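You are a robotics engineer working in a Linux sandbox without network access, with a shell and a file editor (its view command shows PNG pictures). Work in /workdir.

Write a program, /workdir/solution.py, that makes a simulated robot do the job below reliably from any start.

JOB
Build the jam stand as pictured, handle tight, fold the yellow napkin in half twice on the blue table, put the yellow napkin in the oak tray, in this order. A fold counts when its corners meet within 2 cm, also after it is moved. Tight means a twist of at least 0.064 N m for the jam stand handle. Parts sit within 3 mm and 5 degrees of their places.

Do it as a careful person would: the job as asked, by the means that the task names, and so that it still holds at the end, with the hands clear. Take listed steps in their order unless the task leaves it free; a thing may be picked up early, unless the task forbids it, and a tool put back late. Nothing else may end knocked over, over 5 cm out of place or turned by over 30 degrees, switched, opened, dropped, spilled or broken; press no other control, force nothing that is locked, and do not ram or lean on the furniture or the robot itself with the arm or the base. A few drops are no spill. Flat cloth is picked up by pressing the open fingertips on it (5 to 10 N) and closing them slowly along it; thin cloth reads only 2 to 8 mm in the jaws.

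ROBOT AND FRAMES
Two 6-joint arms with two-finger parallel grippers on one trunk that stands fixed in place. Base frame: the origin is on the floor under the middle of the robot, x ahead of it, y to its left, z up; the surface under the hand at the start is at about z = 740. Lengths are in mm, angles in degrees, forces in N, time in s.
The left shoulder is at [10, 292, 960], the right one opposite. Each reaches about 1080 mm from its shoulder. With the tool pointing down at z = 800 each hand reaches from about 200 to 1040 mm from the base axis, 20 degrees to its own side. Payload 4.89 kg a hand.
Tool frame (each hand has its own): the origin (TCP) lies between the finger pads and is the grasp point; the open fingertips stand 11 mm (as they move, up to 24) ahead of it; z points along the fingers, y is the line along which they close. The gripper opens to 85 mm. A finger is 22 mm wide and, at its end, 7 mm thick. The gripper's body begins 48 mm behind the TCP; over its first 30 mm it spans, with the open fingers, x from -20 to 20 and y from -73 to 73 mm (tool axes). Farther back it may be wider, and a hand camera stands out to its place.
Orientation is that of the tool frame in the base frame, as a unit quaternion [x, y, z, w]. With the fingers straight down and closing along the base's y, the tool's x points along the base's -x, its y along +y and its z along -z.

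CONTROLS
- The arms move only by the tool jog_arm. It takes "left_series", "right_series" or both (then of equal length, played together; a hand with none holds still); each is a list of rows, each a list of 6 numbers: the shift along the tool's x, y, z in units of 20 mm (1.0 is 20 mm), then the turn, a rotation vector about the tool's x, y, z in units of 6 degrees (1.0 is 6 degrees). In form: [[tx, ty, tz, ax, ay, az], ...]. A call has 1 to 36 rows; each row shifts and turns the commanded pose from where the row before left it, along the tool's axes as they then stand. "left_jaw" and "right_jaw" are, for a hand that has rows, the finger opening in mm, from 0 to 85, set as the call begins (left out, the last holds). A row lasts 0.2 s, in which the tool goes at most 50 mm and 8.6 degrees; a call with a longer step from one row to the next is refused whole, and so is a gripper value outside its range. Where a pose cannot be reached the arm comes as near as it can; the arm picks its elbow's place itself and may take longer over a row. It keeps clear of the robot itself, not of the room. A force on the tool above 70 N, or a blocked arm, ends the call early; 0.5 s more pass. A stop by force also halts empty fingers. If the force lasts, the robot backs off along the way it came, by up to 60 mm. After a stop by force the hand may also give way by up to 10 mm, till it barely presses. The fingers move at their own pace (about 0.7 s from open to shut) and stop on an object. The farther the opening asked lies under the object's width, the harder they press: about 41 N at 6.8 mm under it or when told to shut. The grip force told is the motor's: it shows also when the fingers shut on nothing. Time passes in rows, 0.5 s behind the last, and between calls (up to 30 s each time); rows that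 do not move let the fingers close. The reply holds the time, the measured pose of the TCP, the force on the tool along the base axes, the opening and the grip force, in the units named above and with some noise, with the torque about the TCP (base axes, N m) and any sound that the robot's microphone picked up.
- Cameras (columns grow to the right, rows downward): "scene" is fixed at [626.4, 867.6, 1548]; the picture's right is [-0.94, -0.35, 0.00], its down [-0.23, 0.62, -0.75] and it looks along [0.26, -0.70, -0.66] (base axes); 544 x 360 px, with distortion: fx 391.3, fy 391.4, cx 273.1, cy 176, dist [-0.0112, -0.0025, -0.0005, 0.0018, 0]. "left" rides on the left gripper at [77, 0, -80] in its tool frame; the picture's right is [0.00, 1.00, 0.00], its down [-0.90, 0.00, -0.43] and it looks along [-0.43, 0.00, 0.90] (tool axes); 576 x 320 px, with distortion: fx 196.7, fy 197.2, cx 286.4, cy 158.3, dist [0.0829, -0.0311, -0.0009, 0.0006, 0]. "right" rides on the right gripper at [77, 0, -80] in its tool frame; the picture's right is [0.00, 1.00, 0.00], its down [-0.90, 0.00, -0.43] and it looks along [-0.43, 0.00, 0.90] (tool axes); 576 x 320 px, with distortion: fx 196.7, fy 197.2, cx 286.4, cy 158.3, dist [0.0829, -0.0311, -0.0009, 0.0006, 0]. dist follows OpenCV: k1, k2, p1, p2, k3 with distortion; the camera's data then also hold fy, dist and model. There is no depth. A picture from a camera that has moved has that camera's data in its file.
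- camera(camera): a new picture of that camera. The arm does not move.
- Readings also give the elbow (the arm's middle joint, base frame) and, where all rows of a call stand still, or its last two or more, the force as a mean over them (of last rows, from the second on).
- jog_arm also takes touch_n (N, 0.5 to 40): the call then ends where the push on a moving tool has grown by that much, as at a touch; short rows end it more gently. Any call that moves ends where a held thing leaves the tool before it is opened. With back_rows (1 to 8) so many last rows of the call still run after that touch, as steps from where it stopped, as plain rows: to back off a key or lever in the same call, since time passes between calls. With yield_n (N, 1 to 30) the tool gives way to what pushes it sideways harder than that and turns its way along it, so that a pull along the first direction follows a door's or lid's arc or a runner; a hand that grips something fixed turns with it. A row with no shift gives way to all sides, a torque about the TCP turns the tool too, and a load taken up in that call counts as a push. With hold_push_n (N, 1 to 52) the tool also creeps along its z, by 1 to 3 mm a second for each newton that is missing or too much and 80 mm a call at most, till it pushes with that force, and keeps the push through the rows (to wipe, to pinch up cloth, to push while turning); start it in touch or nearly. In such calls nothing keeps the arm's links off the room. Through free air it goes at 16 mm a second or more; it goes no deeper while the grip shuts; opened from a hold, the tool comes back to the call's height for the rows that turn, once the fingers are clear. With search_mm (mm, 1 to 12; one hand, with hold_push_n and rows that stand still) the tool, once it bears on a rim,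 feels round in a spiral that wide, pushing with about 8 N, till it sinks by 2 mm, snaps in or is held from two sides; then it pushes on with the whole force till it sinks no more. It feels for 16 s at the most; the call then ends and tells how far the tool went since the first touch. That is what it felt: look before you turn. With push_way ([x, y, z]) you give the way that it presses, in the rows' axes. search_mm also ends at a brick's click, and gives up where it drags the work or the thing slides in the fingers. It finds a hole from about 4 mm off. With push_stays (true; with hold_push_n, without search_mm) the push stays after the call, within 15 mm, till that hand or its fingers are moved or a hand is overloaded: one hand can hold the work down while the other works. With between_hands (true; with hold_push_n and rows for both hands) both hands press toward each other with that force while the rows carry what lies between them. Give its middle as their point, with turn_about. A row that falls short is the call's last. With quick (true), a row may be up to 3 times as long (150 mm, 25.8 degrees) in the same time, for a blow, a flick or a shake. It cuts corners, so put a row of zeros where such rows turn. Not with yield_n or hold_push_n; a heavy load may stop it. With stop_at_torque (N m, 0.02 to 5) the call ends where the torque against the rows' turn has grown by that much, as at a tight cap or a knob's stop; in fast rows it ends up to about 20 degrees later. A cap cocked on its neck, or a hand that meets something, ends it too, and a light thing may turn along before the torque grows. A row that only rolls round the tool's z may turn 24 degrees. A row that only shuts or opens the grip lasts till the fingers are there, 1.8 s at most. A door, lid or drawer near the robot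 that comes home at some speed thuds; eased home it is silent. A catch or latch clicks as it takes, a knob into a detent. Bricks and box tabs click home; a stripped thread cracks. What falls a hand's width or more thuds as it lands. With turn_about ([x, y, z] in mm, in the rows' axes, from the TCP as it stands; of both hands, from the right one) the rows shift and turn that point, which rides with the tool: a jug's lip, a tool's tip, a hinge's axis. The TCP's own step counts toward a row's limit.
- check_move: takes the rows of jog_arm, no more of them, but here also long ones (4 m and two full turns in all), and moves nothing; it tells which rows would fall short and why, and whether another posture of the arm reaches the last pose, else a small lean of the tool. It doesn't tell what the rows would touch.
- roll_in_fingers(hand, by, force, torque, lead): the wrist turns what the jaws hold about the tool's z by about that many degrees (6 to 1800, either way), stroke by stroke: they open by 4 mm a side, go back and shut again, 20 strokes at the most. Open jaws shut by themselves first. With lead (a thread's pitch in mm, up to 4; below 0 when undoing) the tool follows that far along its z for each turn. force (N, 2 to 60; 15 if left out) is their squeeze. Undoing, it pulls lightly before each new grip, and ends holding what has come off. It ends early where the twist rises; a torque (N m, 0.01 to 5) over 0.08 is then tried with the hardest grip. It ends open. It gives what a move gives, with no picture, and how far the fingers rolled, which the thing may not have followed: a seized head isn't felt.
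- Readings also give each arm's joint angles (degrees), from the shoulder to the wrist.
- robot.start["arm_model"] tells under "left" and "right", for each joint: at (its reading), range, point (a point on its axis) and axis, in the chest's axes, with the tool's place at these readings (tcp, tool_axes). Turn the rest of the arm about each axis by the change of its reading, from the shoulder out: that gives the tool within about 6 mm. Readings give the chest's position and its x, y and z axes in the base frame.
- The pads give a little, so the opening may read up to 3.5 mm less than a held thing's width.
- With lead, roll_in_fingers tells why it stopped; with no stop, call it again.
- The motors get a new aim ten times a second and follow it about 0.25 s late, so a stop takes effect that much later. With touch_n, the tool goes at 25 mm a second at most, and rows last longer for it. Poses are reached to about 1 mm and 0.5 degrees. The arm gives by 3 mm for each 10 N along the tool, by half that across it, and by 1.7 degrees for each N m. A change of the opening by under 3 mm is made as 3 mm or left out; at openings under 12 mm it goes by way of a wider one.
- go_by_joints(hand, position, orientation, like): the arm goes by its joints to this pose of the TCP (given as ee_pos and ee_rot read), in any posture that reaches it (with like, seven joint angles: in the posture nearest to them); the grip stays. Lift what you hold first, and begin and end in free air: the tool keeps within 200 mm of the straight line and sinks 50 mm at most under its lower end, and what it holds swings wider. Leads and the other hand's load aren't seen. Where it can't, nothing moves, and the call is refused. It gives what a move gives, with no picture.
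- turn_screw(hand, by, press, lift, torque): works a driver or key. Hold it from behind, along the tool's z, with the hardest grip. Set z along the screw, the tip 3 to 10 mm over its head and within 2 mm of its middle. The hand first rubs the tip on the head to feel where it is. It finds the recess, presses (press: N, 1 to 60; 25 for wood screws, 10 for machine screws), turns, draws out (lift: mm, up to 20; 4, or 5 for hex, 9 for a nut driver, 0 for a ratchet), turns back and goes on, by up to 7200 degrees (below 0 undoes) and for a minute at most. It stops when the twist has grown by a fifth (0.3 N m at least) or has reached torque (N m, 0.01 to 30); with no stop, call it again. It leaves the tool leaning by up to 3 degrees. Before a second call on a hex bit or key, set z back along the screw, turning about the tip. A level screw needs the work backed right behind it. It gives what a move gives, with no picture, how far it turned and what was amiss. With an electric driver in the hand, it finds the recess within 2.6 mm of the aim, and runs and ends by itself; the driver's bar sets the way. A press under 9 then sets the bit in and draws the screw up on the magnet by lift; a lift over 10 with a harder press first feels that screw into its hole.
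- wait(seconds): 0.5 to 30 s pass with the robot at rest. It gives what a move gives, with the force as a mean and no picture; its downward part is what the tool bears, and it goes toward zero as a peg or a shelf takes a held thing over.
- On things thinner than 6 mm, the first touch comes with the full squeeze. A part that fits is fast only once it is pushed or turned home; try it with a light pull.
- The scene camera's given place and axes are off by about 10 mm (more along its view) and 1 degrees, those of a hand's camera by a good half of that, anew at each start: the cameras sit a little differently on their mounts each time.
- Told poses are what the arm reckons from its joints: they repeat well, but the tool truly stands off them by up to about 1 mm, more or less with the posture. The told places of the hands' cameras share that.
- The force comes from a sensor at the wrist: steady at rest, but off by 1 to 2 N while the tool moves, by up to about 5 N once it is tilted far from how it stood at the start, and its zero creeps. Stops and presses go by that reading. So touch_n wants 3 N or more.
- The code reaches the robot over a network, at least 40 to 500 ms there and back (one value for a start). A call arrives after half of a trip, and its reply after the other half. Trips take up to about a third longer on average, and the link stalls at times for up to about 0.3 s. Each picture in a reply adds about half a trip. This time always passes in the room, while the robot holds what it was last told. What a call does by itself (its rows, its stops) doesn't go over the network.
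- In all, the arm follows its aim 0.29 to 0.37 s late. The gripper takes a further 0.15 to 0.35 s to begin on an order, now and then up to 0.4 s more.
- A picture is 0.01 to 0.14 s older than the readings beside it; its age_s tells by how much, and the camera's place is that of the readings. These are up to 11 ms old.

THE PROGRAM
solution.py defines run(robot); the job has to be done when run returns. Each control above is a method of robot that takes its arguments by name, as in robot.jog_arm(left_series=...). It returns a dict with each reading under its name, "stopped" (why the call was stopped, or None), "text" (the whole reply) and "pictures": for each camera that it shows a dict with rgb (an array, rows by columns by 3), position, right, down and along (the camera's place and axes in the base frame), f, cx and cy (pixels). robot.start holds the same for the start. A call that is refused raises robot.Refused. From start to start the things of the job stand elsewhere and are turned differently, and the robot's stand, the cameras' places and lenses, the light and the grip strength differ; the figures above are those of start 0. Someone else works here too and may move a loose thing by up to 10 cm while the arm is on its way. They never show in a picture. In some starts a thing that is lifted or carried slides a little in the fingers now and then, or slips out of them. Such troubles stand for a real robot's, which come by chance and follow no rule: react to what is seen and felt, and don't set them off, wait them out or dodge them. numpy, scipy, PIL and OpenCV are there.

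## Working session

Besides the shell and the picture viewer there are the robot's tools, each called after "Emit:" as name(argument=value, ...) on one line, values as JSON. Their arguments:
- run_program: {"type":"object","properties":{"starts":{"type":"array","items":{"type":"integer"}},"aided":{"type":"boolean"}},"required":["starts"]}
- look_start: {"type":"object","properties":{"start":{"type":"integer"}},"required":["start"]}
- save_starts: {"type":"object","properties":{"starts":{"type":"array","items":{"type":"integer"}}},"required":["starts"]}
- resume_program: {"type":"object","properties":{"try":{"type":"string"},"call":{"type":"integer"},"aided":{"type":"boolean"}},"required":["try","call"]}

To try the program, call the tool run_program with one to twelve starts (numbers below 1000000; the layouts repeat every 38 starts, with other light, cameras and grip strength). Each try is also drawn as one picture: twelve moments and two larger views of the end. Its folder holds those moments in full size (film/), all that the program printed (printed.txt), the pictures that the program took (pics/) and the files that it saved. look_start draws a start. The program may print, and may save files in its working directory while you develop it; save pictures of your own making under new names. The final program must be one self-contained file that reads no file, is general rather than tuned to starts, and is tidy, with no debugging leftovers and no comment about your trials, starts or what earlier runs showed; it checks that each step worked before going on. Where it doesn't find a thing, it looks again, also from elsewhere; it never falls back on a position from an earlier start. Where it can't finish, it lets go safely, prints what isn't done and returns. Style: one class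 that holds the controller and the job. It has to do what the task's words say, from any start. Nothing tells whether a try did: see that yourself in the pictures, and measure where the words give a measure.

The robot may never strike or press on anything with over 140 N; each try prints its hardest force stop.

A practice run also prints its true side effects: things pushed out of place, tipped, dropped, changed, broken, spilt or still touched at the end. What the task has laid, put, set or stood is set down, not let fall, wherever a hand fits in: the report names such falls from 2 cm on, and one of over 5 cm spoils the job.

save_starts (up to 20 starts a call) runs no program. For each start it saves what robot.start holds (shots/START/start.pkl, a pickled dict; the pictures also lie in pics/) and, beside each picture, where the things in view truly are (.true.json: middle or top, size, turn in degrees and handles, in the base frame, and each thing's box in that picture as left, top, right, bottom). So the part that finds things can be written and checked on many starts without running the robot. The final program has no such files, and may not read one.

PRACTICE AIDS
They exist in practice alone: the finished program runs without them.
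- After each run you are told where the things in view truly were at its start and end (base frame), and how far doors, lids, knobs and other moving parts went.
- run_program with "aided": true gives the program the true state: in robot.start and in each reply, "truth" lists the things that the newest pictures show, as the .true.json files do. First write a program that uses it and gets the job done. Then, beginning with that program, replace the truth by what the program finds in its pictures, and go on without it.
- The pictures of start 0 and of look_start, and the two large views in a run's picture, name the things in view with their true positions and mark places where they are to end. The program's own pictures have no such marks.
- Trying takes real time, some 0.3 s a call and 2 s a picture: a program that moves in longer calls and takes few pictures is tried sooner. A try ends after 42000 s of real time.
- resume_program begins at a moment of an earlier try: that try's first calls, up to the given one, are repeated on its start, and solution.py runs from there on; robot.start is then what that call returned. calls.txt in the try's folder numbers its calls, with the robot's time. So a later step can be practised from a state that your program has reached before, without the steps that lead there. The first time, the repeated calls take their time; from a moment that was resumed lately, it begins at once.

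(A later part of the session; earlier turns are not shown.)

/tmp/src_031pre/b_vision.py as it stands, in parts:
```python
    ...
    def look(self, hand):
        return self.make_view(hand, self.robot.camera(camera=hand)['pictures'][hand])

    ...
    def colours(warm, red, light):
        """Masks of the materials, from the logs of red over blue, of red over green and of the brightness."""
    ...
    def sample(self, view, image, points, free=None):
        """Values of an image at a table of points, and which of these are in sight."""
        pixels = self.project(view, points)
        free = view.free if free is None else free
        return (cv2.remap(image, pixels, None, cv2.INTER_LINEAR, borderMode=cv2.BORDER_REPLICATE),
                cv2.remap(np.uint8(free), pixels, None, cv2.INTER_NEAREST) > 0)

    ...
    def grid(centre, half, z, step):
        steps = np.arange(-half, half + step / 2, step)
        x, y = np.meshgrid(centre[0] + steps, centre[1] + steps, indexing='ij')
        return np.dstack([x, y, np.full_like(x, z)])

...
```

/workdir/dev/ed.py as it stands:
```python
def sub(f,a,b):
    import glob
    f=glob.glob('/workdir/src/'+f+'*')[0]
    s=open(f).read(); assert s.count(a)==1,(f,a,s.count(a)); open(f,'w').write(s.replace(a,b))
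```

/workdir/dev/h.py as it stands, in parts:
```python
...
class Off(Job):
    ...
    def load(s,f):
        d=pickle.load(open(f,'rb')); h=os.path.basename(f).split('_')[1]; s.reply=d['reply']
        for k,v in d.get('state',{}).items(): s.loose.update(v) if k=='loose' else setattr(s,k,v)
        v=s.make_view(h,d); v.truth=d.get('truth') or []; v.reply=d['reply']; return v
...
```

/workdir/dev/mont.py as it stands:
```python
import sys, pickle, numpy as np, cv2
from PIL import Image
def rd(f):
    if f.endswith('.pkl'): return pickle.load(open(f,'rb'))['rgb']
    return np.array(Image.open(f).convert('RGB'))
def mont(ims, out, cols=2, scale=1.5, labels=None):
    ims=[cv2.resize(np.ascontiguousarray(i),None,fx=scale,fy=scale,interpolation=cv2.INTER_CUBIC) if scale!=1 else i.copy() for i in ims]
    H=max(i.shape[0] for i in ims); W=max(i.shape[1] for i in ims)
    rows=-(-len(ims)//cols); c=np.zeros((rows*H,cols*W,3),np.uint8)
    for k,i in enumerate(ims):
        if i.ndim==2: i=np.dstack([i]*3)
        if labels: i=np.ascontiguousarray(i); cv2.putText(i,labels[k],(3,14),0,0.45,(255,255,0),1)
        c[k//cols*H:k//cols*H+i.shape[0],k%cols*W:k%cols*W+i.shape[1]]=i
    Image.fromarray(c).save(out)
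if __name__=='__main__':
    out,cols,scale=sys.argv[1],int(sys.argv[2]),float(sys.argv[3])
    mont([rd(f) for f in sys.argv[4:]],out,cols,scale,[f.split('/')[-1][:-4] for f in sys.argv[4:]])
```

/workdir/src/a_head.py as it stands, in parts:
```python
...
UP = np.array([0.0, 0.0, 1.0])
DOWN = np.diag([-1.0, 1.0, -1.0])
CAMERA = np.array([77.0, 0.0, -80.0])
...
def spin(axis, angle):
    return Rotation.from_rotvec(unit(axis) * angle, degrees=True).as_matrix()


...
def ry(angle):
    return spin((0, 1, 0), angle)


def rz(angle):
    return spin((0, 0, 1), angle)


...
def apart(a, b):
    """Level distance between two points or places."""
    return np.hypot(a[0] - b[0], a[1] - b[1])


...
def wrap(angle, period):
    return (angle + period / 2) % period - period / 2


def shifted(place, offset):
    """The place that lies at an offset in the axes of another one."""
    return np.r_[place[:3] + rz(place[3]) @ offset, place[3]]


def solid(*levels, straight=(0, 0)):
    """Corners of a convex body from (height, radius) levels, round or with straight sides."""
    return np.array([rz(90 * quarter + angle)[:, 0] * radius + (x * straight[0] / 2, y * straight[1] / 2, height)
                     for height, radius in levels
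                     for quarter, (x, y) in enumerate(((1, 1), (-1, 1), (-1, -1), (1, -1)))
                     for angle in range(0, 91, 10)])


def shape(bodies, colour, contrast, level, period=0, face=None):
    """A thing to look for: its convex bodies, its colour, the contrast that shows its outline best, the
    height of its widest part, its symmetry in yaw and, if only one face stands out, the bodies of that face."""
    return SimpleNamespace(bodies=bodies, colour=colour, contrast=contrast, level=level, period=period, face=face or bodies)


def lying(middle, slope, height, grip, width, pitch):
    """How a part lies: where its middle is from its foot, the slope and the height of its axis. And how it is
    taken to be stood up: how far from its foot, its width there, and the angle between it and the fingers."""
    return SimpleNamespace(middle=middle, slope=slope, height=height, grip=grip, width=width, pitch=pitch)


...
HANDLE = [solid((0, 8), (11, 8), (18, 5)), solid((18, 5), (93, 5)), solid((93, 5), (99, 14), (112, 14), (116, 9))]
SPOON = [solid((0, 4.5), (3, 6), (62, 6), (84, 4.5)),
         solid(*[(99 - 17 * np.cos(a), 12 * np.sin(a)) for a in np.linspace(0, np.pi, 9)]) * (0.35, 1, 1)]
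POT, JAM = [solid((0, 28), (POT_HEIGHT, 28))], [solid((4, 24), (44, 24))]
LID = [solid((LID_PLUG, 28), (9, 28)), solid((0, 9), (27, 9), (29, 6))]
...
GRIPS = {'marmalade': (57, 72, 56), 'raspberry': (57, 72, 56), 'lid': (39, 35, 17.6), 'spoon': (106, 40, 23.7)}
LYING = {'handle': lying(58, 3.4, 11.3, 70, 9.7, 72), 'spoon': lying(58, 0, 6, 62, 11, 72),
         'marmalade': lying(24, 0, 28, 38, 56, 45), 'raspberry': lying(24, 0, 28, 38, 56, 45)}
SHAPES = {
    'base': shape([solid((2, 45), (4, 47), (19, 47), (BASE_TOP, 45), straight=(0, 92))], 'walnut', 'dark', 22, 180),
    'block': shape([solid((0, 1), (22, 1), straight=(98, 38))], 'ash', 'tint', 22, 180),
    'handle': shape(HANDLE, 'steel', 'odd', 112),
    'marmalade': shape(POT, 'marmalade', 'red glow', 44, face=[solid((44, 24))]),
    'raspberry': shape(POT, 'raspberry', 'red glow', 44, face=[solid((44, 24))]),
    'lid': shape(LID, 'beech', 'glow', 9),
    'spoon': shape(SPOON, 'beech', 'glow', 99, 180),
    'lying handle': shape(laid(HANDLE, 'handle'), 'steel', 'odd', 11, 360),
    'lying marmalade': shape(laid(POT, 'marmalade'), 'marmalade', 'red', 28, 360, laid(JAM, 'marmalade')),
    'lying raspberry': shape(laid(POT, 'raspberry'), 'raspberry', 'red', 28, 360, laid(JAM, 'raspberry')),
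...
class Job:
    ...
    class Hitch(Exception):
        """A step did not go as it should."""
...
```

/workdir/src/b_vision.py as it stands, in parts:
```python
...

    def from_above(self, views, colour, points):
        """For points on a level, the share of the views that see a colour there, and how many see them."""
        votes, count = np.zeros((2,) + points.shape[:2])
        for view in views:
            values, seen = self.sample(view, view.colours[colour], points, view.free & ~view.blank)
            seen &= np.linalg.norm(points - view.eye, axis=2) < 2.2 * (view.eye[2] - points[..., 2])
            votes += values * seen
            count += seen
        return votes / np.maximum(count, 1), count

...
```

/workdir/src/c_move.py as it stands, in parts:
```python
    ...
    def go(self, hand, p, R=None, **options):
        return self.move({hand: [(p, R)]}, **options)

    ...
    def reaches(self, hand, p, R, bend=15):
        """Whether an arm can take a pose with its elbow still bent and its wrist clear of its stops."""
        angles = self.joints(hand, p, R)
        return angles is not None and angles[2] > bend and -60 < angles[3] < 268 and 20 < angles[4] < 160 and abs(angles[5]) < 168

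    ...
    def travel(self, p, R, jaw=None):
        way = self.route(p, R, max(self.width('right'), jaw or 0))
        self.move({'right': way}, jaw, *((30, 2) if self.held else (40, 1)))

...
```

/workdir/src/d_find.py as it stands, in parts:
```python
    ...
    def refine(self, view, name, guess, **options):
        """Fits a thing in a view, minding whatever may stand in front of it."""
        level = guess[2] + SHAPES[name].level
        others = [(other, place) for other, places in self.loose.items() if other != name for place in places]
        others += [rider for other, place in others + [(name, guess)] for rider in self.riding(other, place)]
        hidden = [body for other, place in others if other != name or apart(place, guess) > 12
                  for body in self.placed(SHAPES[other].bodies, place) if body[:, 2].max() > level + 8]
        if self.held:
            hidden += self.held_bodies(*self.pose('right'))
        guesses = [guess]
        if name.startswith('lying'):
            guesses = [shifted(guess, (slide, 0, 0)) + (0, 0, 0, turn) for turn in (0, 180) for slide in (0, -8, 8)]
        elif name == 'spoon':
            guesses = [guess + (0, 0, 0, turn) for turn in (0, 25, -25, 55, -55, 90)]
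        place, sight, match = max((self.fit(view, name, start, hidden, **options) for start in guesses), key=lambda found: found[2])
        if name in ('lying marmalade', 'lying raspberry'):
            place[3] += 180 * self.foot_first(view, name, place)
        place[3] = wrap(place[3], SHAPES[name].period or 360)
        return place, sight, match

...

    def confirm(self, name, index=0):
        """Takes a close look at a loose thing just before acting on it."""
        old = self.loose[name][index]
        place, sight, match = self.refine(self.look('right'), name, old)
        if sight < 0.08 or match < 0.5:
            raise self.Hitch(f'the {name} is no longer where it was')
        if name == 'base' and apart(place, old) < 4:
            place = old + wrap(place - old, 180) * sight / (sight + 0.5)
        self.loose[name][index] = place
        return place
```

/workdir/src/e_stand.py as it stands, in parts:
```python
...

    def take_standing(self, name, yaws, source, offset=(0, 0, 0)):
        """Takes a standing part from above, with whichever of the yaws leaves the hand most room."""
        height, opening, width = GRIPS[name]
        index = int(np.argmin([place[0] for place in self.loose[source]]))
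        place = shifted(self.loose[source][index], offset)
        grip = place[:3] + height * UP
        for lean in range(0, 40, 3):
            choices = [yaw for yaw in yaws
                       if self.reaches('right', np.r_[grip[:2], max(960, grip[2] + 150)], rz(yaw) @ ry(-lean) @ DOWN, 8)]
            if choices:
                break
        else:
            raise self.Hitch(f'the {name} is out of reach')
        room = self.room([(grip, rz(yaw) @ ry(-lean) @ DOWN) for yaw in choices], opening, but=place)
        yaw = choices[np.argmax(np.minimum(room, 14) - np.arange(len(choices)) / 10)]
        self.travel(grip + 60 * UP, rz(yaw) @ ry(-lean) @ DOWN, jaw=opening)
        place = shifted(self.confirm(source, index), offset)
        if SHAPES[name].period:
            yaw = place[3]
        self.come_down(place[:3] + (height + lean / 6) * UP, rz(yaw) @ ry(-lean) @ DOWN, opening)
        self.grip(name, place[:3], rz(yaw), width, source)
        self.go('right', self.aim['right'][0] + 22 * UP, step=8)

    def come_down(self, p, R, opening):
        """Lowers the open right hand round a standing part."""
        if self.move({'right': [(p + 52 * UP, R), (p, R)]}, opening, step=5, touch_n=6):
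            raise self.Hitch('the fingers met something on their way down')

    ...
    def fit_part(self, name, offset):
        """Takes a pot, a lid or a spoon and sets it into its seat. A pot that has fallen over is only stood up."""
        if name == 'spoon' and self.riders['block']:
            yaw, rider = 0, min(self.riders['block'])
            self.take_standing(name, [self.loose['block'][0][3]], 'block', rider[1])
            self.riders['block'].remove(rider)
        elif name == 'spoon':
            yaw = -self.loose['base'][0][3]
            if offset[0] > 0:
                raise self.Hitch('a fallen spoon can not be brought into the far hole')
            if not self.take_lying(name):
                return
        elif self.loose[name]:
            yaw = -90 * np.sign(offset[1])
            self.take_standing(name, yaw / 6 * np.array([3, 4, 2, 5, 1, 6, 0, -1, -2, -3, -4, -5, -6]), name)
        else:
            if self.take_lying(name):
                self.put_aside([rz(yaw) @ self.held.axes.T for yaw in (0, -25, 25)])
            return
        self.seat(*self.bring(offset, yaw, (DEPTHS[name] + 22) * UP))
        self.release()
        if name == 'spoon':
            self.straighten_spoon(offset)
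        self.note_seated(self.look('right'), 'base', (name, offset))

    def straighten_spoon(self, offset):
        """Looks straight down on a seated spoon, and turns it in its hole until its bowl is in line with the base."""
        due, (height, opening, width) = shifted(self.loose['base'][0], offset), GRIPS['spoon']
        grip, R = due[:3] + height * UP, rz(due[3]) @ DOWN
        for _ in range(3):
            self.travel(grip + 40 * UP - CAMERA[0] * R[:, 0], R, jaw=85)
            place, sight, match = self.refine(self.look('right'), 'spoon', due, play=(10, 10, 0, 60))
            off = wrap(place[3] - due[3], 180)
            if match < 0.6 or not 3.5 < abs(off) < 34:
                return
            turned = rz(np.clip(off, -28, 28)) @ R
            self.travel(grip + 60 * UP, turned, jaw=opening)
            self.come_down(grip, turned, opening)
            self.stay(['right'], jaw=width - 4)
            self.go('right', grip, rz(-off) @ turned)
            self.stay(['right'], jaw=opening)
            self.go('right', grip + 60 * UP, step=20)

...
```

```bash
cd /workdir/dev; cat > _e.py <<'E'
from ed import sub
sub('a_', """SPOON = [solid((0, 4.5), (3, 6), (62, 6), (84, 4.5)),
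         solid(*[(99 - 17 * np.cos(a), 12 * np.sin(a)) for a in np.linspace(0, np.pi, 9)]) * (0.35, 1, 1)]
""", """OVAL = solid(*[(99 - 17 * np.cos(angle), 12.2 * np.sin(angle)) for angle in np.linspace(0, np.pi, 9)])
BOWL = [np.c_[0.6 * np.maximum(OVAL[:, 0], 0) - 3.6, OVAL[:, 1:]]]
SPOON = [solid((0, 4.5), (45, 6), (64, 5.8), (84, 3.7))] + BOWL
""")
sub('a_', """    'spoon': shape(SPOON, 'beech', 'glow', 99, 180),
""", """    'spoon': shape(SPOON, 'beech', 'glow', 99, 180),
    'bowl': shape(BOWL, 'beech', 'glow', 99, 180),
""")
sub('a_', "lying(58, 0, 6, 62, 11, 72)", "lying(58, 0, 6, 60, 11.7, 72)")
sub('d_', """        elif name == 'spoon':
            guesses = [guess + (0, 0, 0, turn) for turn in (0, 25, -25, 55, -55, 90)]
""", """        elif name == 'spoon':
            guesses = [guess + (0, 0, 0, turn) for turn in range(0, 360, 45)]
        elif name == 'bowl':
            guesses = [guess + (x, y, 0, turn) for turn in range(0, 360, 30) for x in (0, -8, 8) for y in (0, -8, 8)]
""")
sub('d_', """    def confirm(self, name, index=0):
        \"\"\"Takes a close look at a loose thing just before acting on it.\"\"\"
        old = self.loose[name][index]
        place, sight, match = self.refine(self.look('right'), name, old)
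""", """    def confirm(self, name, index=0, view=None):
        \"\"\"Takes a close look at a loose thing just before acting on it.\"\"\"
        old = self.loose[name][index]
        place, sight, match = self.refine(view or self.look('right'), name, old)
""")
open('../src/d_find.py','a').write('''
    def stance(self, carrier, offset):
        """Looks straight down on the spoon in a hole: the slant that it has, and the angle by which its bowl is turned."""
        due = shifted(self.loose[carrier][0], offset)
        poses = [(due[:3] + 226 * UP - rz(due[3] + yaw) @ DOWN @ CAMERA, rz(due[3] + yaw) @ DOWN) for yaw in (0, 45, 90)]
        self.travel(*next((pose for pose in poses if self.reaches('right', *pose)), poses[-1]), jaw=85)
        view = self.look('right')
        due = shifted(self.confirm(carrier, view=view), offset)
        place, _, match = self.refine(view, 'bowl', due, play=(10, 10, 0, 60))
        off = (place - due) * (match > 0.6)
        slant = spin(np.cross(UP, off[:3]), np.degrees(apart(place, due) / 99)) if np.linalg.norm(off[:2]) > 3 else np.eye(3)
        return slant, wrap(off[3], 180) * (abs(wrap(off[3], 180)) > 3)
''')
sub('e_', '''    def take_standing(self, name, yaws, source, offset=(0, 0, 0)):
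        """Takes a standing part from above, with whichever of the yaws leaves the hand most room."""
        height, opening, width = GRIPS[name]
        index = int(np.argmin([place[0] for place in self.loose[source]]))
        place = shifted(self.loose[source][index], offset)
        grip = place[:3] + height * UP
        for lean in range(0, 40, 3):
            choices = [yaw for yaw in yaws
                       if self.reaches('right', np.r_[grip[:2], max(960, grip[2] + 150)], rz(yaw) @ ry(-lean) @ DOWN, 8)]
            if choices:
                break
        else:
            raise self.Hitch(f'the {name} is out of reach')
        room = self.room([(grip, rz(yaw) @ ry(-lean) @ DOWN) for yaw in choices], opening, but=place)
        yaw = choices[np.argmax(np.minimum(room, 14) - np.arange(len(choices)) / 10)]
        self.travel(grip + 60 * UP, rz(yaw) @ ry(-lean) @ DOWN, jaw=opening)
        place = shifted(self.confirm(source, index), offset)
        if SHAPES[name].period:
            yaw = place[3]
        self.come_down(place[:3] + (height + lean / 6) * UP, rz(yaw) @ ry(-lean) @ DOWN, opening)
        self.grip(name, place[:3], rz(yaw), width, source)
        self.go('right', self.aim['right'][0] + 22 * UP, step=8)
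''', '''    def take_standing(self, name, yaws, source, offset=(0, 0, 0), slant=np.eye(3)):
        """Takes a standing part from above, with whichever of the yaws leaves the hand most room."""
        height, opening, width = GRIPS[name]
        index = int(np.argmin([place[0] for place in self.loose[source]]))
        before = shifted(self.loose[source][index], offset)
        grip = before[:3] + height * slant[:, 2]
        for lean in range(0, 40, 3):
            tool = ry(-lean) @ DOWN
            choices = [slant @ rz(yaw) for yaw in yaws
                       if self.reaches('right', np.r_[grip[:2], max(960, grip[2] + 150)], slant @ rz(yaw) @ tool, 8)]
            if choices:
                break
        else:
            raise self.Hitch(f'the {name} is out of reach')
        room = self.room([(grip, axes @ tool) for axes in choices], opening, but=before)
        axes = choices[np.argmax(np.minimum(room, 14) - np.arange(len(choices)) / 10)]
        self.travel(grip + 60 * UP, axes @ tool, jaw=opening)
        place = shifted(self.confirm(source, index), offset)
        axes = rz(wrap(place[3] - before[3], 180)) @ axes
        self.come_down(place[:3] + (height + lean / 6) * axes[:, 2], axes @ tool, opening)
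        self.grip(name, place[:3], axes, width, source)
        self.go('right', self.aim['right'][0] + 22 * axes[:, 2], step=8)
''')
sub('e_', """            self.take_standing(name, [self.loose['block'][0][3]], 'block', rider[1])
""", """            slant, turned = self.stance('block', rider[1])
            self.take_standing(name, [self.loose['block'][0][3] + turned], 'block', rider[1], slant)
""")
sub('e_', '''        """Looks straight down on a seated spoon, and turns it in its hole until its bowl is in line with the base."""
        due, (height, opening, width) = shifted(self.loose['base'][0], offset), GRIPS['spoon']
        grip, R = due[:3] + height * UP, rz(due[3]) @ DOWN
        for _ in range(3):
            self.travel(grip + 40 * UP - CAMERA[0] * R[:, 0], R, jaw=85)
            place, sight, match = self.refine(self.look('right'), 'spoon', due, play=(10, 10, 0, 60))
            off = wrap(place[3] - due[3], 180)
            if match < 0.6 or not 3.5 < abs(off) < 34:
                return
            turned = rz(np.clip(off, -28, 28)) @ R
''', '''        """Turns a seated spoon in its hole until its bowl is in line with the base."""
        height, opening, width = GRIPS['spoon']
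        for _ in range(3):
            off = self.stance('base', offset)[1]
            if not 0 < abs(off) < 34:
                return
            due = shifted(self.loose['base'][0], offset)
            grip, turned = due[:3] + height * UP, rz(due[3] + np.clip(off, -28, 28)) @ DOWN
''')
E
python _e.py; cat > v29.py <<'E'
from h import *
import time
for f in sorted(glob.glob('../runs/03[01]_start*/p*straighten*.pkl')):
    j=Off(); v=j.load(f); base=j.loose['base'][0]
    off=min(((s*32,0,6) for s in (1,-1)),key=lambda d:apart(shifted(base,d),v.eye))
    b,bs,bm=j.refine(v,'base',base); due=shifted(j.confirm('base',view=v) if bm>=.5 else base,off)
    T=[t for t in v.truth if t['name']=='jam spoon' and apart(t['centre'],due)<12]
    t=time.time(); pl,s,m=j.refine(v,'bowl',due,play=(10,10,0,60))
    print(f[8:27],'base',(b-base)[[0,1,3]],'%.2f %.2f'%(bs,bm),'bowl',(pl-due)[[0,1,3]],'%.2f %.2f'%(s,m),T and ('err %.1f'%wrap(pl[3]-T[0]['yaw']-90,180),T[0].get('tilt')),'%.1fs'%(time.time()-t))
E
python v29.py
```

```text
030_start34/p188_ri base [ 0.59 -0.45 -0.17] 0.32 1.00 bowl [  0.02  -0.9  -17.45] 1.00 0.86 ('err 0.7', 0) 0.9s
030_start34/p204_ri base [0.3  0.05 0.08] 0.41 1.00 bowl [-0.43 -0.37 -4.15] 1.00 0.86 ('err 0.1', 0) 0.8s
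030_start34/p212_ri base [ 0.03 -0.15  0.04] 0.41 1.00 bowl [ 0.14 -0.55 -1.19] 1.00 0.88 ('err 0.0', 0) 0.8s
030_start35/p180_ri base [0.12 0.35 0.15] 0.29 1.00 bowl [ 0.67 -0.08  4.13] 1.00 0.89 ('err -0.5', 0) 0.8s
030_start35/p188_ri base [-0.16  0.52  0.16] 0.29 1.00 bowl [ 1.03 -0.06  0.06] 1.00 0.89 ('err -0.6', 1) 0.8s
030_start35/p204_ri base [0.08 0.21 0.24] 0.42 1.00 bowl [  0.29   0.22 -21.75] 1.00 0.82 ('err 0.8', 0) 0.8s
030_start35/p212_ri base [0.29 0.48 0.07] 0.42 1.00 bowl [ 0.44  0.55 -0.32] 1.00 0.86 ('err 0.1', 0) 0.8s
030_start51/p194_ri base [-2.2  13.69  0.51] 0.27 0.19 bowl [-7.24  0.91 56.81] 0.89 0.60 [] 0.9s
030_start63/p139_ri base [ 0.21 -0.09  0.03] 0.33 1.00 bowl [-0.2   0.95  4.1 ] 1.00 0.86 ('err 0.3', 1) 1.0s
030_start63/p147_ri base [ 0.23  0.06 -0.01] 0.33 1.00 bowl [-0.17  0.21 -1.2 ] 1.00 0.87 ('err -0.0', 0) 1.0s
030_start64/p149_ri base [-0.18 -0.48  0.07] 0.31 1.00 bowl [ 0.02  0.53 -0.1 ] 1.00 0.92 ('err -0.0', 0) 0.9s
030_start66/p184_ri base [-0.25 -0.51  0.21] 0.43 1.00 bowl [-0.3  -0.33  8.36] 1.00 0.88 ('err 0.4', 0) 0.8s
030_start66/p192_ri base [-0.18 -0.28  0.13] 0.42 1.00 bowl [-1.07  0.38  0.06] 1.00 0.89 ('err 0.1', 1) 0.7s
030_start70/p138_ri base [ 0.48 -0.2  -0.11] 0.32 1.00 bowl [-0.45 -0.04  4.34] 1.00 0.85 ('err 0.2', 0) 1.0s
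030_start70/p146_ri base [ 0.21 -0.13 -0.16] 0.32 1.00 bowl [ 0.31 -0.57 -0.43] 1.00 0.83 ('err 0.4', 0) 1.0s
030_start70/p189_ri base [ 0.23 -0.42  0.4 ] 0.41 1.00 bowl [-0.49 -1.13 -1.94] 1.00 1.00 ('err -0.3', 0) 0.9s
031_start1000/p118_ base [ 0.37 -0.47 -0.65] 0.29 1.00 bowl [-0.03  0.12  0.74] 1.00 0.94 [] 0.9s
031_start1000/p134_ base [-0.01  0.06  0.04] 0.41 1.00 bowl [ 0.28 -0.17  0.51] 1.00 0.94 [] 0.9s
031_start1001/p116_ base [ 0.14 -0.25 -0.01] 0.30 1.00 bowl [-0.13  0.45  0.47] 1.00 1.00 [] 0.9s
031_start1001/p132_ base [ 0.41 -0.33  0.03] 0.41 1.00 bowl [-0.13 -0.65 -0.21] 1.00 0.80 [] 0.9s
031_start1002/p147_ base [ 0.57 -0.11 -0.19] 0.30 1.00 bowl [ 1.08  0.33 -0.44] 1.00 0.65 [] 0.9s
031_start1002/p155_ base [ 0.75 -0.19 -0.29] 0.30 1.00 bowl [ 2.3  -5.12  0.16] 1.00 0.67 [] 0.9s
031_start1002/p163_ base [ 0.66  0.16 -0.18] 0.30 1.00 bowl [  0.37  -0.33 -10.55] 1.00 0.79 [] 0.9s
031_start1002/p185_ base [0.11 0.   0.04] 0.41 1.00 bowl [ 0.13 -0.31  0.63] 1.00 0.87 [] 0.9s
031_start1003/p138_ base [ 0.17 -0.07 -0.21] 0.30 1.00 bowl [ 0.33 -0.68 -0.59] 1.00 1.00 [] 1.0s
031_start1003/p154_ base [-0.08  0.26 -0.05] 0.41 1.00 bowl [0.08 0.78 0.39] 1.00 0.96 [] 0.9s
031_start1004/p114_ base [0.04 0.28 0.13] 0.29 1.00 bowl [-0.08 -0.17 -0.37] 1.00 0.89 [] 0.9s
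031_start1004/p130_ base [-0.03 -0.01  0.19] 0.42 1.00 bowl [-0.22  0.37  0.1 ] 1.00 0.89 [] 0.9s
031_start1005/p112_ base [ 0.33 -0.66  0.23] 0.30 1.00 bowl [-0.71 -0.07  0.21] 1.00 0.96 [] 1.1s
031_start1005/p128_ base [-0.27 -0.15  0.12] 0.41 1.00 bowl [ -0.24  -3.67 -18.33] 1.00 0.67 [] 1.0s
031_start1006/p112_ base [-0.06  0.34  0.28] 0.30 1.00 bowl [-0.35  0.71  0.62] 1.00 0.80 [] 1.1s
031_start1006/p128_ base [-0.28  0.08  0.14] 0.41 1.00 bowl [0.32 0.82 0.57] 1.00 0.75 [] 1.1s
031_start1007/p119_ base [ 0.01 -0.58  0.02] 0.29 1.00 bowl [-0.7  -0.06 -0.09] 1.00 0.89 [] 1.0s
031_start1007/p135_ base [-0.03 -0.23  0.18] 0.42 1.00 bowl [-0.46 -0.44 -0.98] 1.00 0.89 [] 0.7s
031_start1008/p114_ base [-0.05  0.   -0.03] 0.29 1.00 bowl [-0.03  0.12 -0.4 ] 1.00 0.70 [] 0.6s
031_start1008/p122_ base [-0.31  0.   -0.03] 0.29 1.00 bowl [ 1.09 -0.07 16.08] 1.00 0.87 [] 0.6s
031_start1008/p130_ base [-0.19  0.2   0.02] 0.29 1.00 bowl [ 0.41  0.18 -2.21] 1.00 0.84 [] 0.6s
031_start1008/p146_ base [-0.23  0.27 -0.06] 0.43 1.00 bowl [-0.7  -0.28 -0.  ] 1.00 0.89 [] 0.6s
031_start1009/p116_ base [-0.06 -0.51 -0.05] 0.30 1.00 bowl [-0.09 -0.7   0.26] 1.00 0.93 [] 0.8s
031_start1009/p132_ base [-0.09  0.01  0.15] 0.41 1.00 bowl [-1.68  0.95  0.85] 1.00 0.63 [] 0.7s
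031_start1010/p139_ base [ 0.43 -0.17 -0.25] 0.31 1.00 bowl [-0.27  0.58  0.35] 1.00 0.84 [] 0.9s
031_start1010/p155_ base [-0.25 -0.03  0.07] 0.41 1.00 bowl [-1.21 -1.29 -7.94] 1.00 0.79 [] 0.9s
031_start1011/p112_ base [-0.19 -0.1  -0.2 ] 0.33 1.00 bowl [ 0.25  0.02 -0.12] 1.00 0.89 [] 0.9s
031_start1011/p128_ base [-0.12 -0.08  0.1 ] 0.41 0.77 bowl [-0.43 -0.18  0.71] 1.00 0.85 [] 0.7s
```

```bash
cd /workdir/dev; cat > _t.py <<'E'
from h import *
from mont import mont
ims=[]
for f in ['1005/p128','1010/p155','1002/p155','1009/p132','1002/p147','1008/p114']:
    f=glob.glob('../runs/031_start'+f+'*')[0]
    j=Off(); v=j.load(f); base=j.loose['base'][0]
    due=min((shifted(base,(s*32,0,6)) for s in (1,-1)),key=lambda d:apart(d,v.eye))
    G=j.grid(due,28,845,0.2)
    top,_=j.sample(v,v.rgb,G); g,_=j.sample(v,v.contrasts['glow'],G); b,_=j.sample(v,v.colours['beech'],G)
    ims+=[top.astype(np.uint8),cv2.cvtColor(np.uint8(np.clip((g+.2)*160,0,255)),cv2.COLOR_GRAY2RGB),cv2.cvtColor(np.uint8(b*255),cv2.COLOR_GRAY2RGB)]
mont(ims,'../view/a.png',6,1)
E
python _t.py
```

```text
(no output)
```

View /workdir/view/a.png

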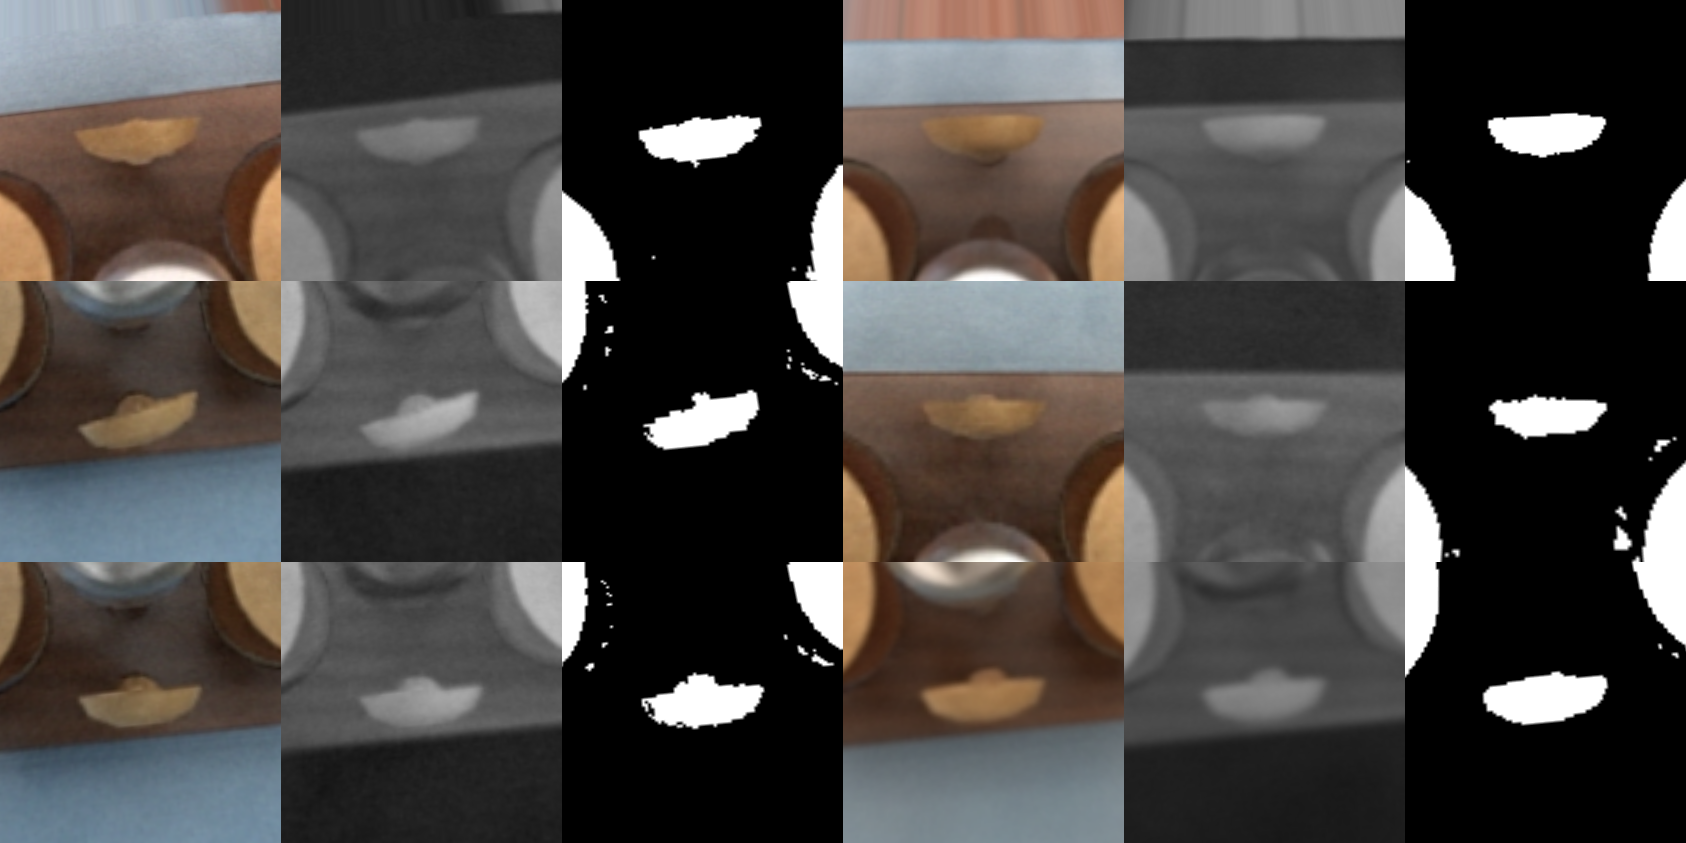

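```bash
cd /workdir/dev; cat > _e.py <<'E'
from ed import sub
sub('a_', """    'bowl': shape(BOWL, 'beech', 'glow', 99, 180),
""", "")
sub('a_', """BOWL = [np.c_[0.6 * np.maximum(OVAL[:, 0], 0) - 3.6, OVAL[:, 1:]]]
SPOON = [solid((0, 4.5), (45, 6), (64, 5.8), (84, 3.7))] + BOWL
""", """SPOON = [solid((0, 4.5), (45, 6), (64, 5.8), (84, 3.7)), np.c_[0.6 * np.maximum(OVAL[:, 0], 0) - 3.6, OVAL[:, 1:]]]
""")
sub('d_', """        elif name == 'bowl':
            guesses = [guess + (x, y, 0, turn) for turn in range(0, 360, 30) for x in (0, -8, 8) for y in (0, -8, 8)]
""", "")
sub('d_', """        place, _, match = self.refine(view, 'bowl', due, play=(10, 10, 0, 60))
        off = (place - due) * (match > 0.6)
        slant = spin(np.cross(UP, off[:3]), np.degrees(apart(place, due) / 99)) if np.linalg.norm(off[:2]) > 3 else np.eye(3)
        return slant, wrap(off[3], 180) * (abs(wrap(off[3], 180)) > 3)
""", """        place = self.bowl(view, due)
        turned, lean = wrap(place[3] - due[3], 180), np.degrees(apart(place, due) / SHAPES['spoon'].level)
        return spin(np.cross(UP, (place - due)[:3]), lean) if lean > 2 else np.eye(3), turned * (abs(turned) > 3)
""")
sub('b_', """    def from_above(self""", """    def bowl(self, view, due):
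        \"\"\"The place of a spoon's bowl, from the patch that it makes straight below the camera; the due place if that is unclear.\"\"\"
        points = self.grid(due, 30, due[2] + SHAPES['spoon'].level, 0.25)
        glow = cv2.GaussianBlur(self.sample(view, view.contrasts['glow'], points)[0], (0, 0), 2)
        near = np.linalg.norm(points[..., :2] - due[:2], axis=2) < 14
        peak = np.unravel_index((cv2.GaussianBlur(glow, (0, 0), 8) * near).argmax(), glow.shape)
        patch = points[peak][None, :2]
        for level in np.linspace(0.97, 0.3, 50) * glow[peak]:
            labels = cv2.connectedComponents(np.uint8(glow > level))[1]
            if (labels == labels[peak]).sum() / 16 > 165:
                break
            patch = points[labels == labels[peak]][:, :2]
        spreads, ways = np.linalg.eigh(np.cov(patch.T, bias=True))
        if not 21 < 4 * np.sqrt(spreads[1]) < 27:
            return due
        return np.r_[patch.mean(0), due[2], np.degrees(np.arctan2(ways[1, 0], ways[0, 0]))]

    def from_above(self""")
E
python _e.py; cat > v29.py <<'E'
from h import *
import time
for f in sorted(glob.glob('../runs/03[01]_start*/p*straighten*.pkl')):
    j=Off(); v=j.load(f); base=j.loose['base'][0]
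    off=min(((s*32,0,6) for s in (1,-1)),key=lambda d:apart(shifted(base,d),v.eye))
    b,bs,bm=j.refine(v,'base',base); due=shifted(j.confirm('base',view=v) if bm>=.5 else base,off)
    T=[t for t in v.truth if t['name']=='jam spoon' and apart(t['centre'],due)<12]
    pl=j.bowl(v,due)
    print(f[8:27],'bowl',wrap(pl-due,180)[[0,1,3]],T and ('err %.1f'%wrap(pl[3]-T[0]['yaw']-90,180),T[0].get('tilt')))
for s in range(1000,1012):
    f=sorted(glob.glob(f'../runs/031_start{s}/p*confirm-take_standing*.pkl'))[-1]
    j=Off(); v=j.load(f); b=j.loose['block'][0]; sp=shifted(b,j.riders['block'][0][1])
    print(s,[(c,[round(float(np.median(j.sample(v,v.contrasts[c],j.grid(p,3,z,1))[0])),2) for p,z in ((sp,845),(shifted(b,(-5,11,0)),762))]) for c in ('glow','tint','red glow')])
E
python v29.py
```

```text
030_start34/p188_ri bowl [ -0.8   -0.34 -17.56] ('err 0.6', 0)
030_start34/p204_ri bowl [-1.87  0.14 -4.12] ('err 0.1', 0)
030_start34/p212_ri bowl [-1.03  0.52 -2.25] ('err -1.0', 0)
030_start35/p180_ri bowl [-0.75  0.14  2.74] ('err -1.9', 0)
030_start35/p188_ri bowl [-0.34  0.06 -0.96] ('err -1.6', 1)
030_start35/p204_ri bowl [ -1.28   0.24 -21.1 ] ('err 1.4', 0)
030_start35/p212_ri bowl [-1.15  0.81 -1.42] ('err -1.0', 0)
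030_start51/p194_ri bowl [0. 0. 0.] []
030_start63/p139_ri bowl [-2.05  0.78  4.66] ('err 0.8', 1)
030_start63/p147_ri bowl [-1.62 -0.06  0.78] ('err 2.0', 0)
030_start64/p149_ri bowl [-1.01  0.55 -0.55] ('err -0.5', 0)
030_start66/p184_ri bowl [-1.72 -0.31  7.75] ('err -0.2', 0)
030_start66/p192_ri bowl [-2.24  0.4  -0.27] ('err -0.3', 1)
030_start70/p138_ri bowl [-1.79  0.17  3.35] ('err -0.8', 0)
030_start70/p146_ri bowl [-1.06 -0.24 -1.23] ('err -0.4', 0)
030_start70/p189_ri bowl [ 0.02 -0.95 -2.35] ('err -0.7', 0)
031_start1000/p118_ bowl [-0.76 -0.01  0.43] []
031_start1000/p134_ bowl [-0.72 -0.28 -0.05] []
031_start1001/p116_ bowl [-0.8   0.55  0.21] []
031_start1001/p132_ bowl [-1.29 -0.81 -0.94] []
031_start1002/p147_ bowl [-0.04  0.4  -1.52] []
031_start1002/p155_ bowl [-0.41  0.61 11.58] []
031_start1002/p163_ bowl [ -0.35   0.04 -10.99] []
031_start1002/p185_ bowl [-1.21 -0.2  -0.01] []
031_start1003/p138_ bowl [-0.61 -0.69 -0.88] []
031_start1003/p154_ bowl [-1.18  0.93  0.61] []
031_start1004/p114_ bowl [-1.18 -0.34 -1.36] []
031_start1004/p130_ bowl [-1.46  0.36 -0.87] []
031_start1005/p112_ bowl [-1.67 -0.34 -0.64] []
031_start1005/p128_ bowl [-0.52  0.03 -0.59] []
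031_start1006/p112_ bowl [-1.09  1.18 -0.06] []
031_start1006/p128_ bowl [-0.94  1.2  -0.65] []
031_start1007/p119_ bowl [-1.46  0.59 -1.37] []
031_start1007/p135_ bowl [-1.57 -0.02 -2.12] []
031_start1008/p114_ bowl [-1.06  0.06 -0.41] []
031_start1008/p122_ bowl [-0.32 -0.26 15.38] []
031_start1008/p130_ bowl [-0.75  0.3  -1.52] []
031_start1008/p146_ bowl [-1.95 -0.3   0.37] []
031_start1009/p116_ bowl [-0.88 -0.31 -0.41] []
031_start1009/p132_ bowl [-1.61  0.32 -0.47] []
031_start1010/p139_ bowl [-1.72  0.76 -0.57] []
031_start1010/p155_ bowl [-1.99  0.34 -0.73] []
031_start1011/p112_ bowl [-1.84  0.37  0.05] []
031_start1011/p128_ bowl [-2.48  0.12 -0.71] []
1000 [('glow', [0.78, 0.64]), ('tint', [0.9, 0.7]), ('red glow', [0.42, 0.33])]
1001 [('glow', [0.7, 0.71]), ('tint', [0.89, 0.71]), ('red glow', [0.41, 0.38])]
1002 [('glow', [0.76, 0.67]), ('tint', [0.89, 0.74]), ('red glow', [0.43, 0.36])]
1003 [('glow', [0.58, 0.67]), ('tint', [0.88, 0.71]), ('red glow', [0.34, 0.37])]
1004 [('glow', [0.68, 0.64]), ('tint', [0.91, 0.7]), ('red glow', [0.39, 0.34])]
1005 [('glow', [0.61, 0.49]), ('tint', [0.89, 0.69]), ('red glow', [0.34, 0.26])]
1006 [('glow', [0.56, 0.64]), ('tint', [0.89, 0.75]), ('red glow', [0.33, 0.34])]
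1007 [('glow', [0.53, 0.61]), ('tint', [0.88, 0.72]), ('red glow', [0.3, 0.33])]
1008 [('glow', [0.6, 0.52]), ('tint', [0.89, 0.72]), ('red glow', [0.33, 0.27])]
1009 [('glow', [0.61, 0.58]), ('tint', [0.89, 0.73]), ('red glow', [0.35, 0.31])]
1010 [('glow', [0.56, 0.58]), ('tint', [0.88, 0.72]), ('red glow', [0.32, 0.31])]
1011 [('glow', [0.54, 0.58]), ('tint', [0.9, 0.74]), ('red glow', [0.31, 0.31])]
```

```bash
cd /workdir/dev; cat > _e.py <<'E'
from ed import sub
import re
s=open('../src/b_vision.py').read()
a=s.index("    def bowl(self"); b=s.index("    def from_above(self")
s=s[:a]+'''    def bowl(self, view, due, contrast):
        """The place of a spoon's bowl straight below the camera, from the two ends of its patch; the due place if that is unclear."""
        points = self.grid(due, 30, due[2] + SHAPES['spoon'].level, 0.25)
        image = cv2.GaussianBlur(self.sample(view, view.contrasts[contrast], points)[0], (0, 0), 2)
        radius = np.linalg.norm(points[..., :2] - due[:2], axis=2)
        peak = np.unravel_index((cv2.GaussianBlur(image, (0, 0), 8) * (radius < 14)).argmax(), image.shape)
        labels = cv2.connectedComponents(np.uint8(image >= (image[peak] + np.median(image[abs(radius - 11) < 2])) / 2))[1]
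        patch = points[labels == labels[peak]][:, :2]
        along = patch @ np.linalg.eigh(np.cov(patch.T, bias=True))[1][:, 1]
        if not 21 < np.ptp(along) < 28:
            return due
        a, b = (patch[abs(along - end) < 6].mean(0) for end in (along.min(), along.max()))
        return np.r_[(a + b) / 2, due[2], np.degrees(np.arctan2(a[0] - b[0], b[1] - a[1]))]

'''+s[b:]
open('../src/b_vision.py','w').write(s)
sub('d_',"self.bowl(view, due)","self.bowl(view, due, 'glow' if carrier == 'base' else 'tint')")
sub('d_',"if lean > 2 else np.eye(3), turned * (abs(turned) > 3)","if lean > 2.4 else np.eye(3), turned * (abs(turned) > 3.5)")
E
python _e.py; sed -i "s/j.bowl(v,due)/j.bowl(v,due,'glow')/; /^for s in range/,\$d" v29.py; python v29.py | awk '{$2="";print}' | paste - - | cut -c5-150
```

```text
start34/p188_ri  [ -1.35 -0.56 -16.73] ('err 1.5', 0)	030_start34/p204_ri  [-2.06 -0.28 -4.56] ('err -0.3', 0)
start34/p212_ri  [-1.27 -0.21 -1.77] ('err -0.5', 0)	030_start35/p180_ri  [-0.71 0.01 2.77] ('err -1.9', 0)
start35/p188_ri  [-0.26 -0.04 -1. ] ('err -1.6', 1)	030_start35/p204_ri  [ -1.33 0.39 -19.08] ('err 3.4', 0)
start35/p212_ri  [-1.18 0.87 -1.56] ('err -1.1', 0)	030_start51/p194_ri  [0. 0. 0.] []
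start63/p139_ri  [-2.3 0.69 4.58] ('err 0.8', 1)	030_start63/p147_ri  [-2.19 0.2 -0.14] ('err 1.0', 0)
start64/p149_ri  [-1.59 0.54 -0.19] ('err -0.1', 0)	030_start66/p184_ri  [-1.6 -0.66 6.96] ('err -1.0', 0)
start66/p192_ri  [-2.19 0.47 -0.27] ('err -0.3', 1)	030_start70/p138_ri  [-2.48 0.24 2.65] ('err -1.5', 0)
start70/p146_ri  [-1.61 -0.36 -1.42] ('err -0.6', 0)	030_start70/p189_ri  [ 0.54 -1.08 -1.81] ('err -0.2', 0)
start1000/p118_  [-0.99 -0.07 0.36] []	031_start1000/p134_  [-0.96 -0.37 -0.03] []
start1001/p116_  [-1.26 0.52 0.23] []	031_start1001/p132_  [-1.53 -0.87 -0.12] []
start1002/p147_  [-0.13 0.39 -1.18] []	031_start1002/p155_  [-0.51 0.62 11.74] []
start1002/p163_  [ -0.57 -0.13 -10.48] []	031_start1002/p185_  [-1.04 -0.02 0.83] []
start1003/p138_  [-1.18 -0.82 -0.66] []	031_start1003/p154_  [-1.49 0.83 0.61] []
start1004/p114_  [-1.26 -0.45 -1.52] []	031_start1004/p130_  [-1.43 0.31 -0.7 ] []
start1005/p112_  [-2.2 -0.46 -0.49] []	031_start1005/p128_  [-0.81 -0.39 -0.88] []
start1006/p112_  [-1.34 1.43 0.16] []	031_start1006/p128_  [-0.93 1.5 0.02] []
start1007/p119_  [-1.75 0.48 -0.21] []	031_start1007/p135_  [-1.43 0.21 -2.22] []
start1008/p114_  [-1.17 -0.05 -0.88] []	031_start1008/p122_  [-0.04 -0.43 15.37] []
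start1008/p130_  [-0.77 0.17 -2.07] []	031_start1008/p146_  [-1.85 -0.38 -0.23] []
start1009/p116_  [-1.21 0.01 -0.66] []	031_start1009/p132_  [-1.89 -0.03 -1.2 ] []
start1010/p139_  [-2.1 0.78 -0.55] []	031_start1010/p155_  [-2.18 0.14 -0.53] []
start1011/p112_  [-2.14 0.13 -0.38] []	031_start1011/p128_  [-2.67 -0.14 -0.38] []
```

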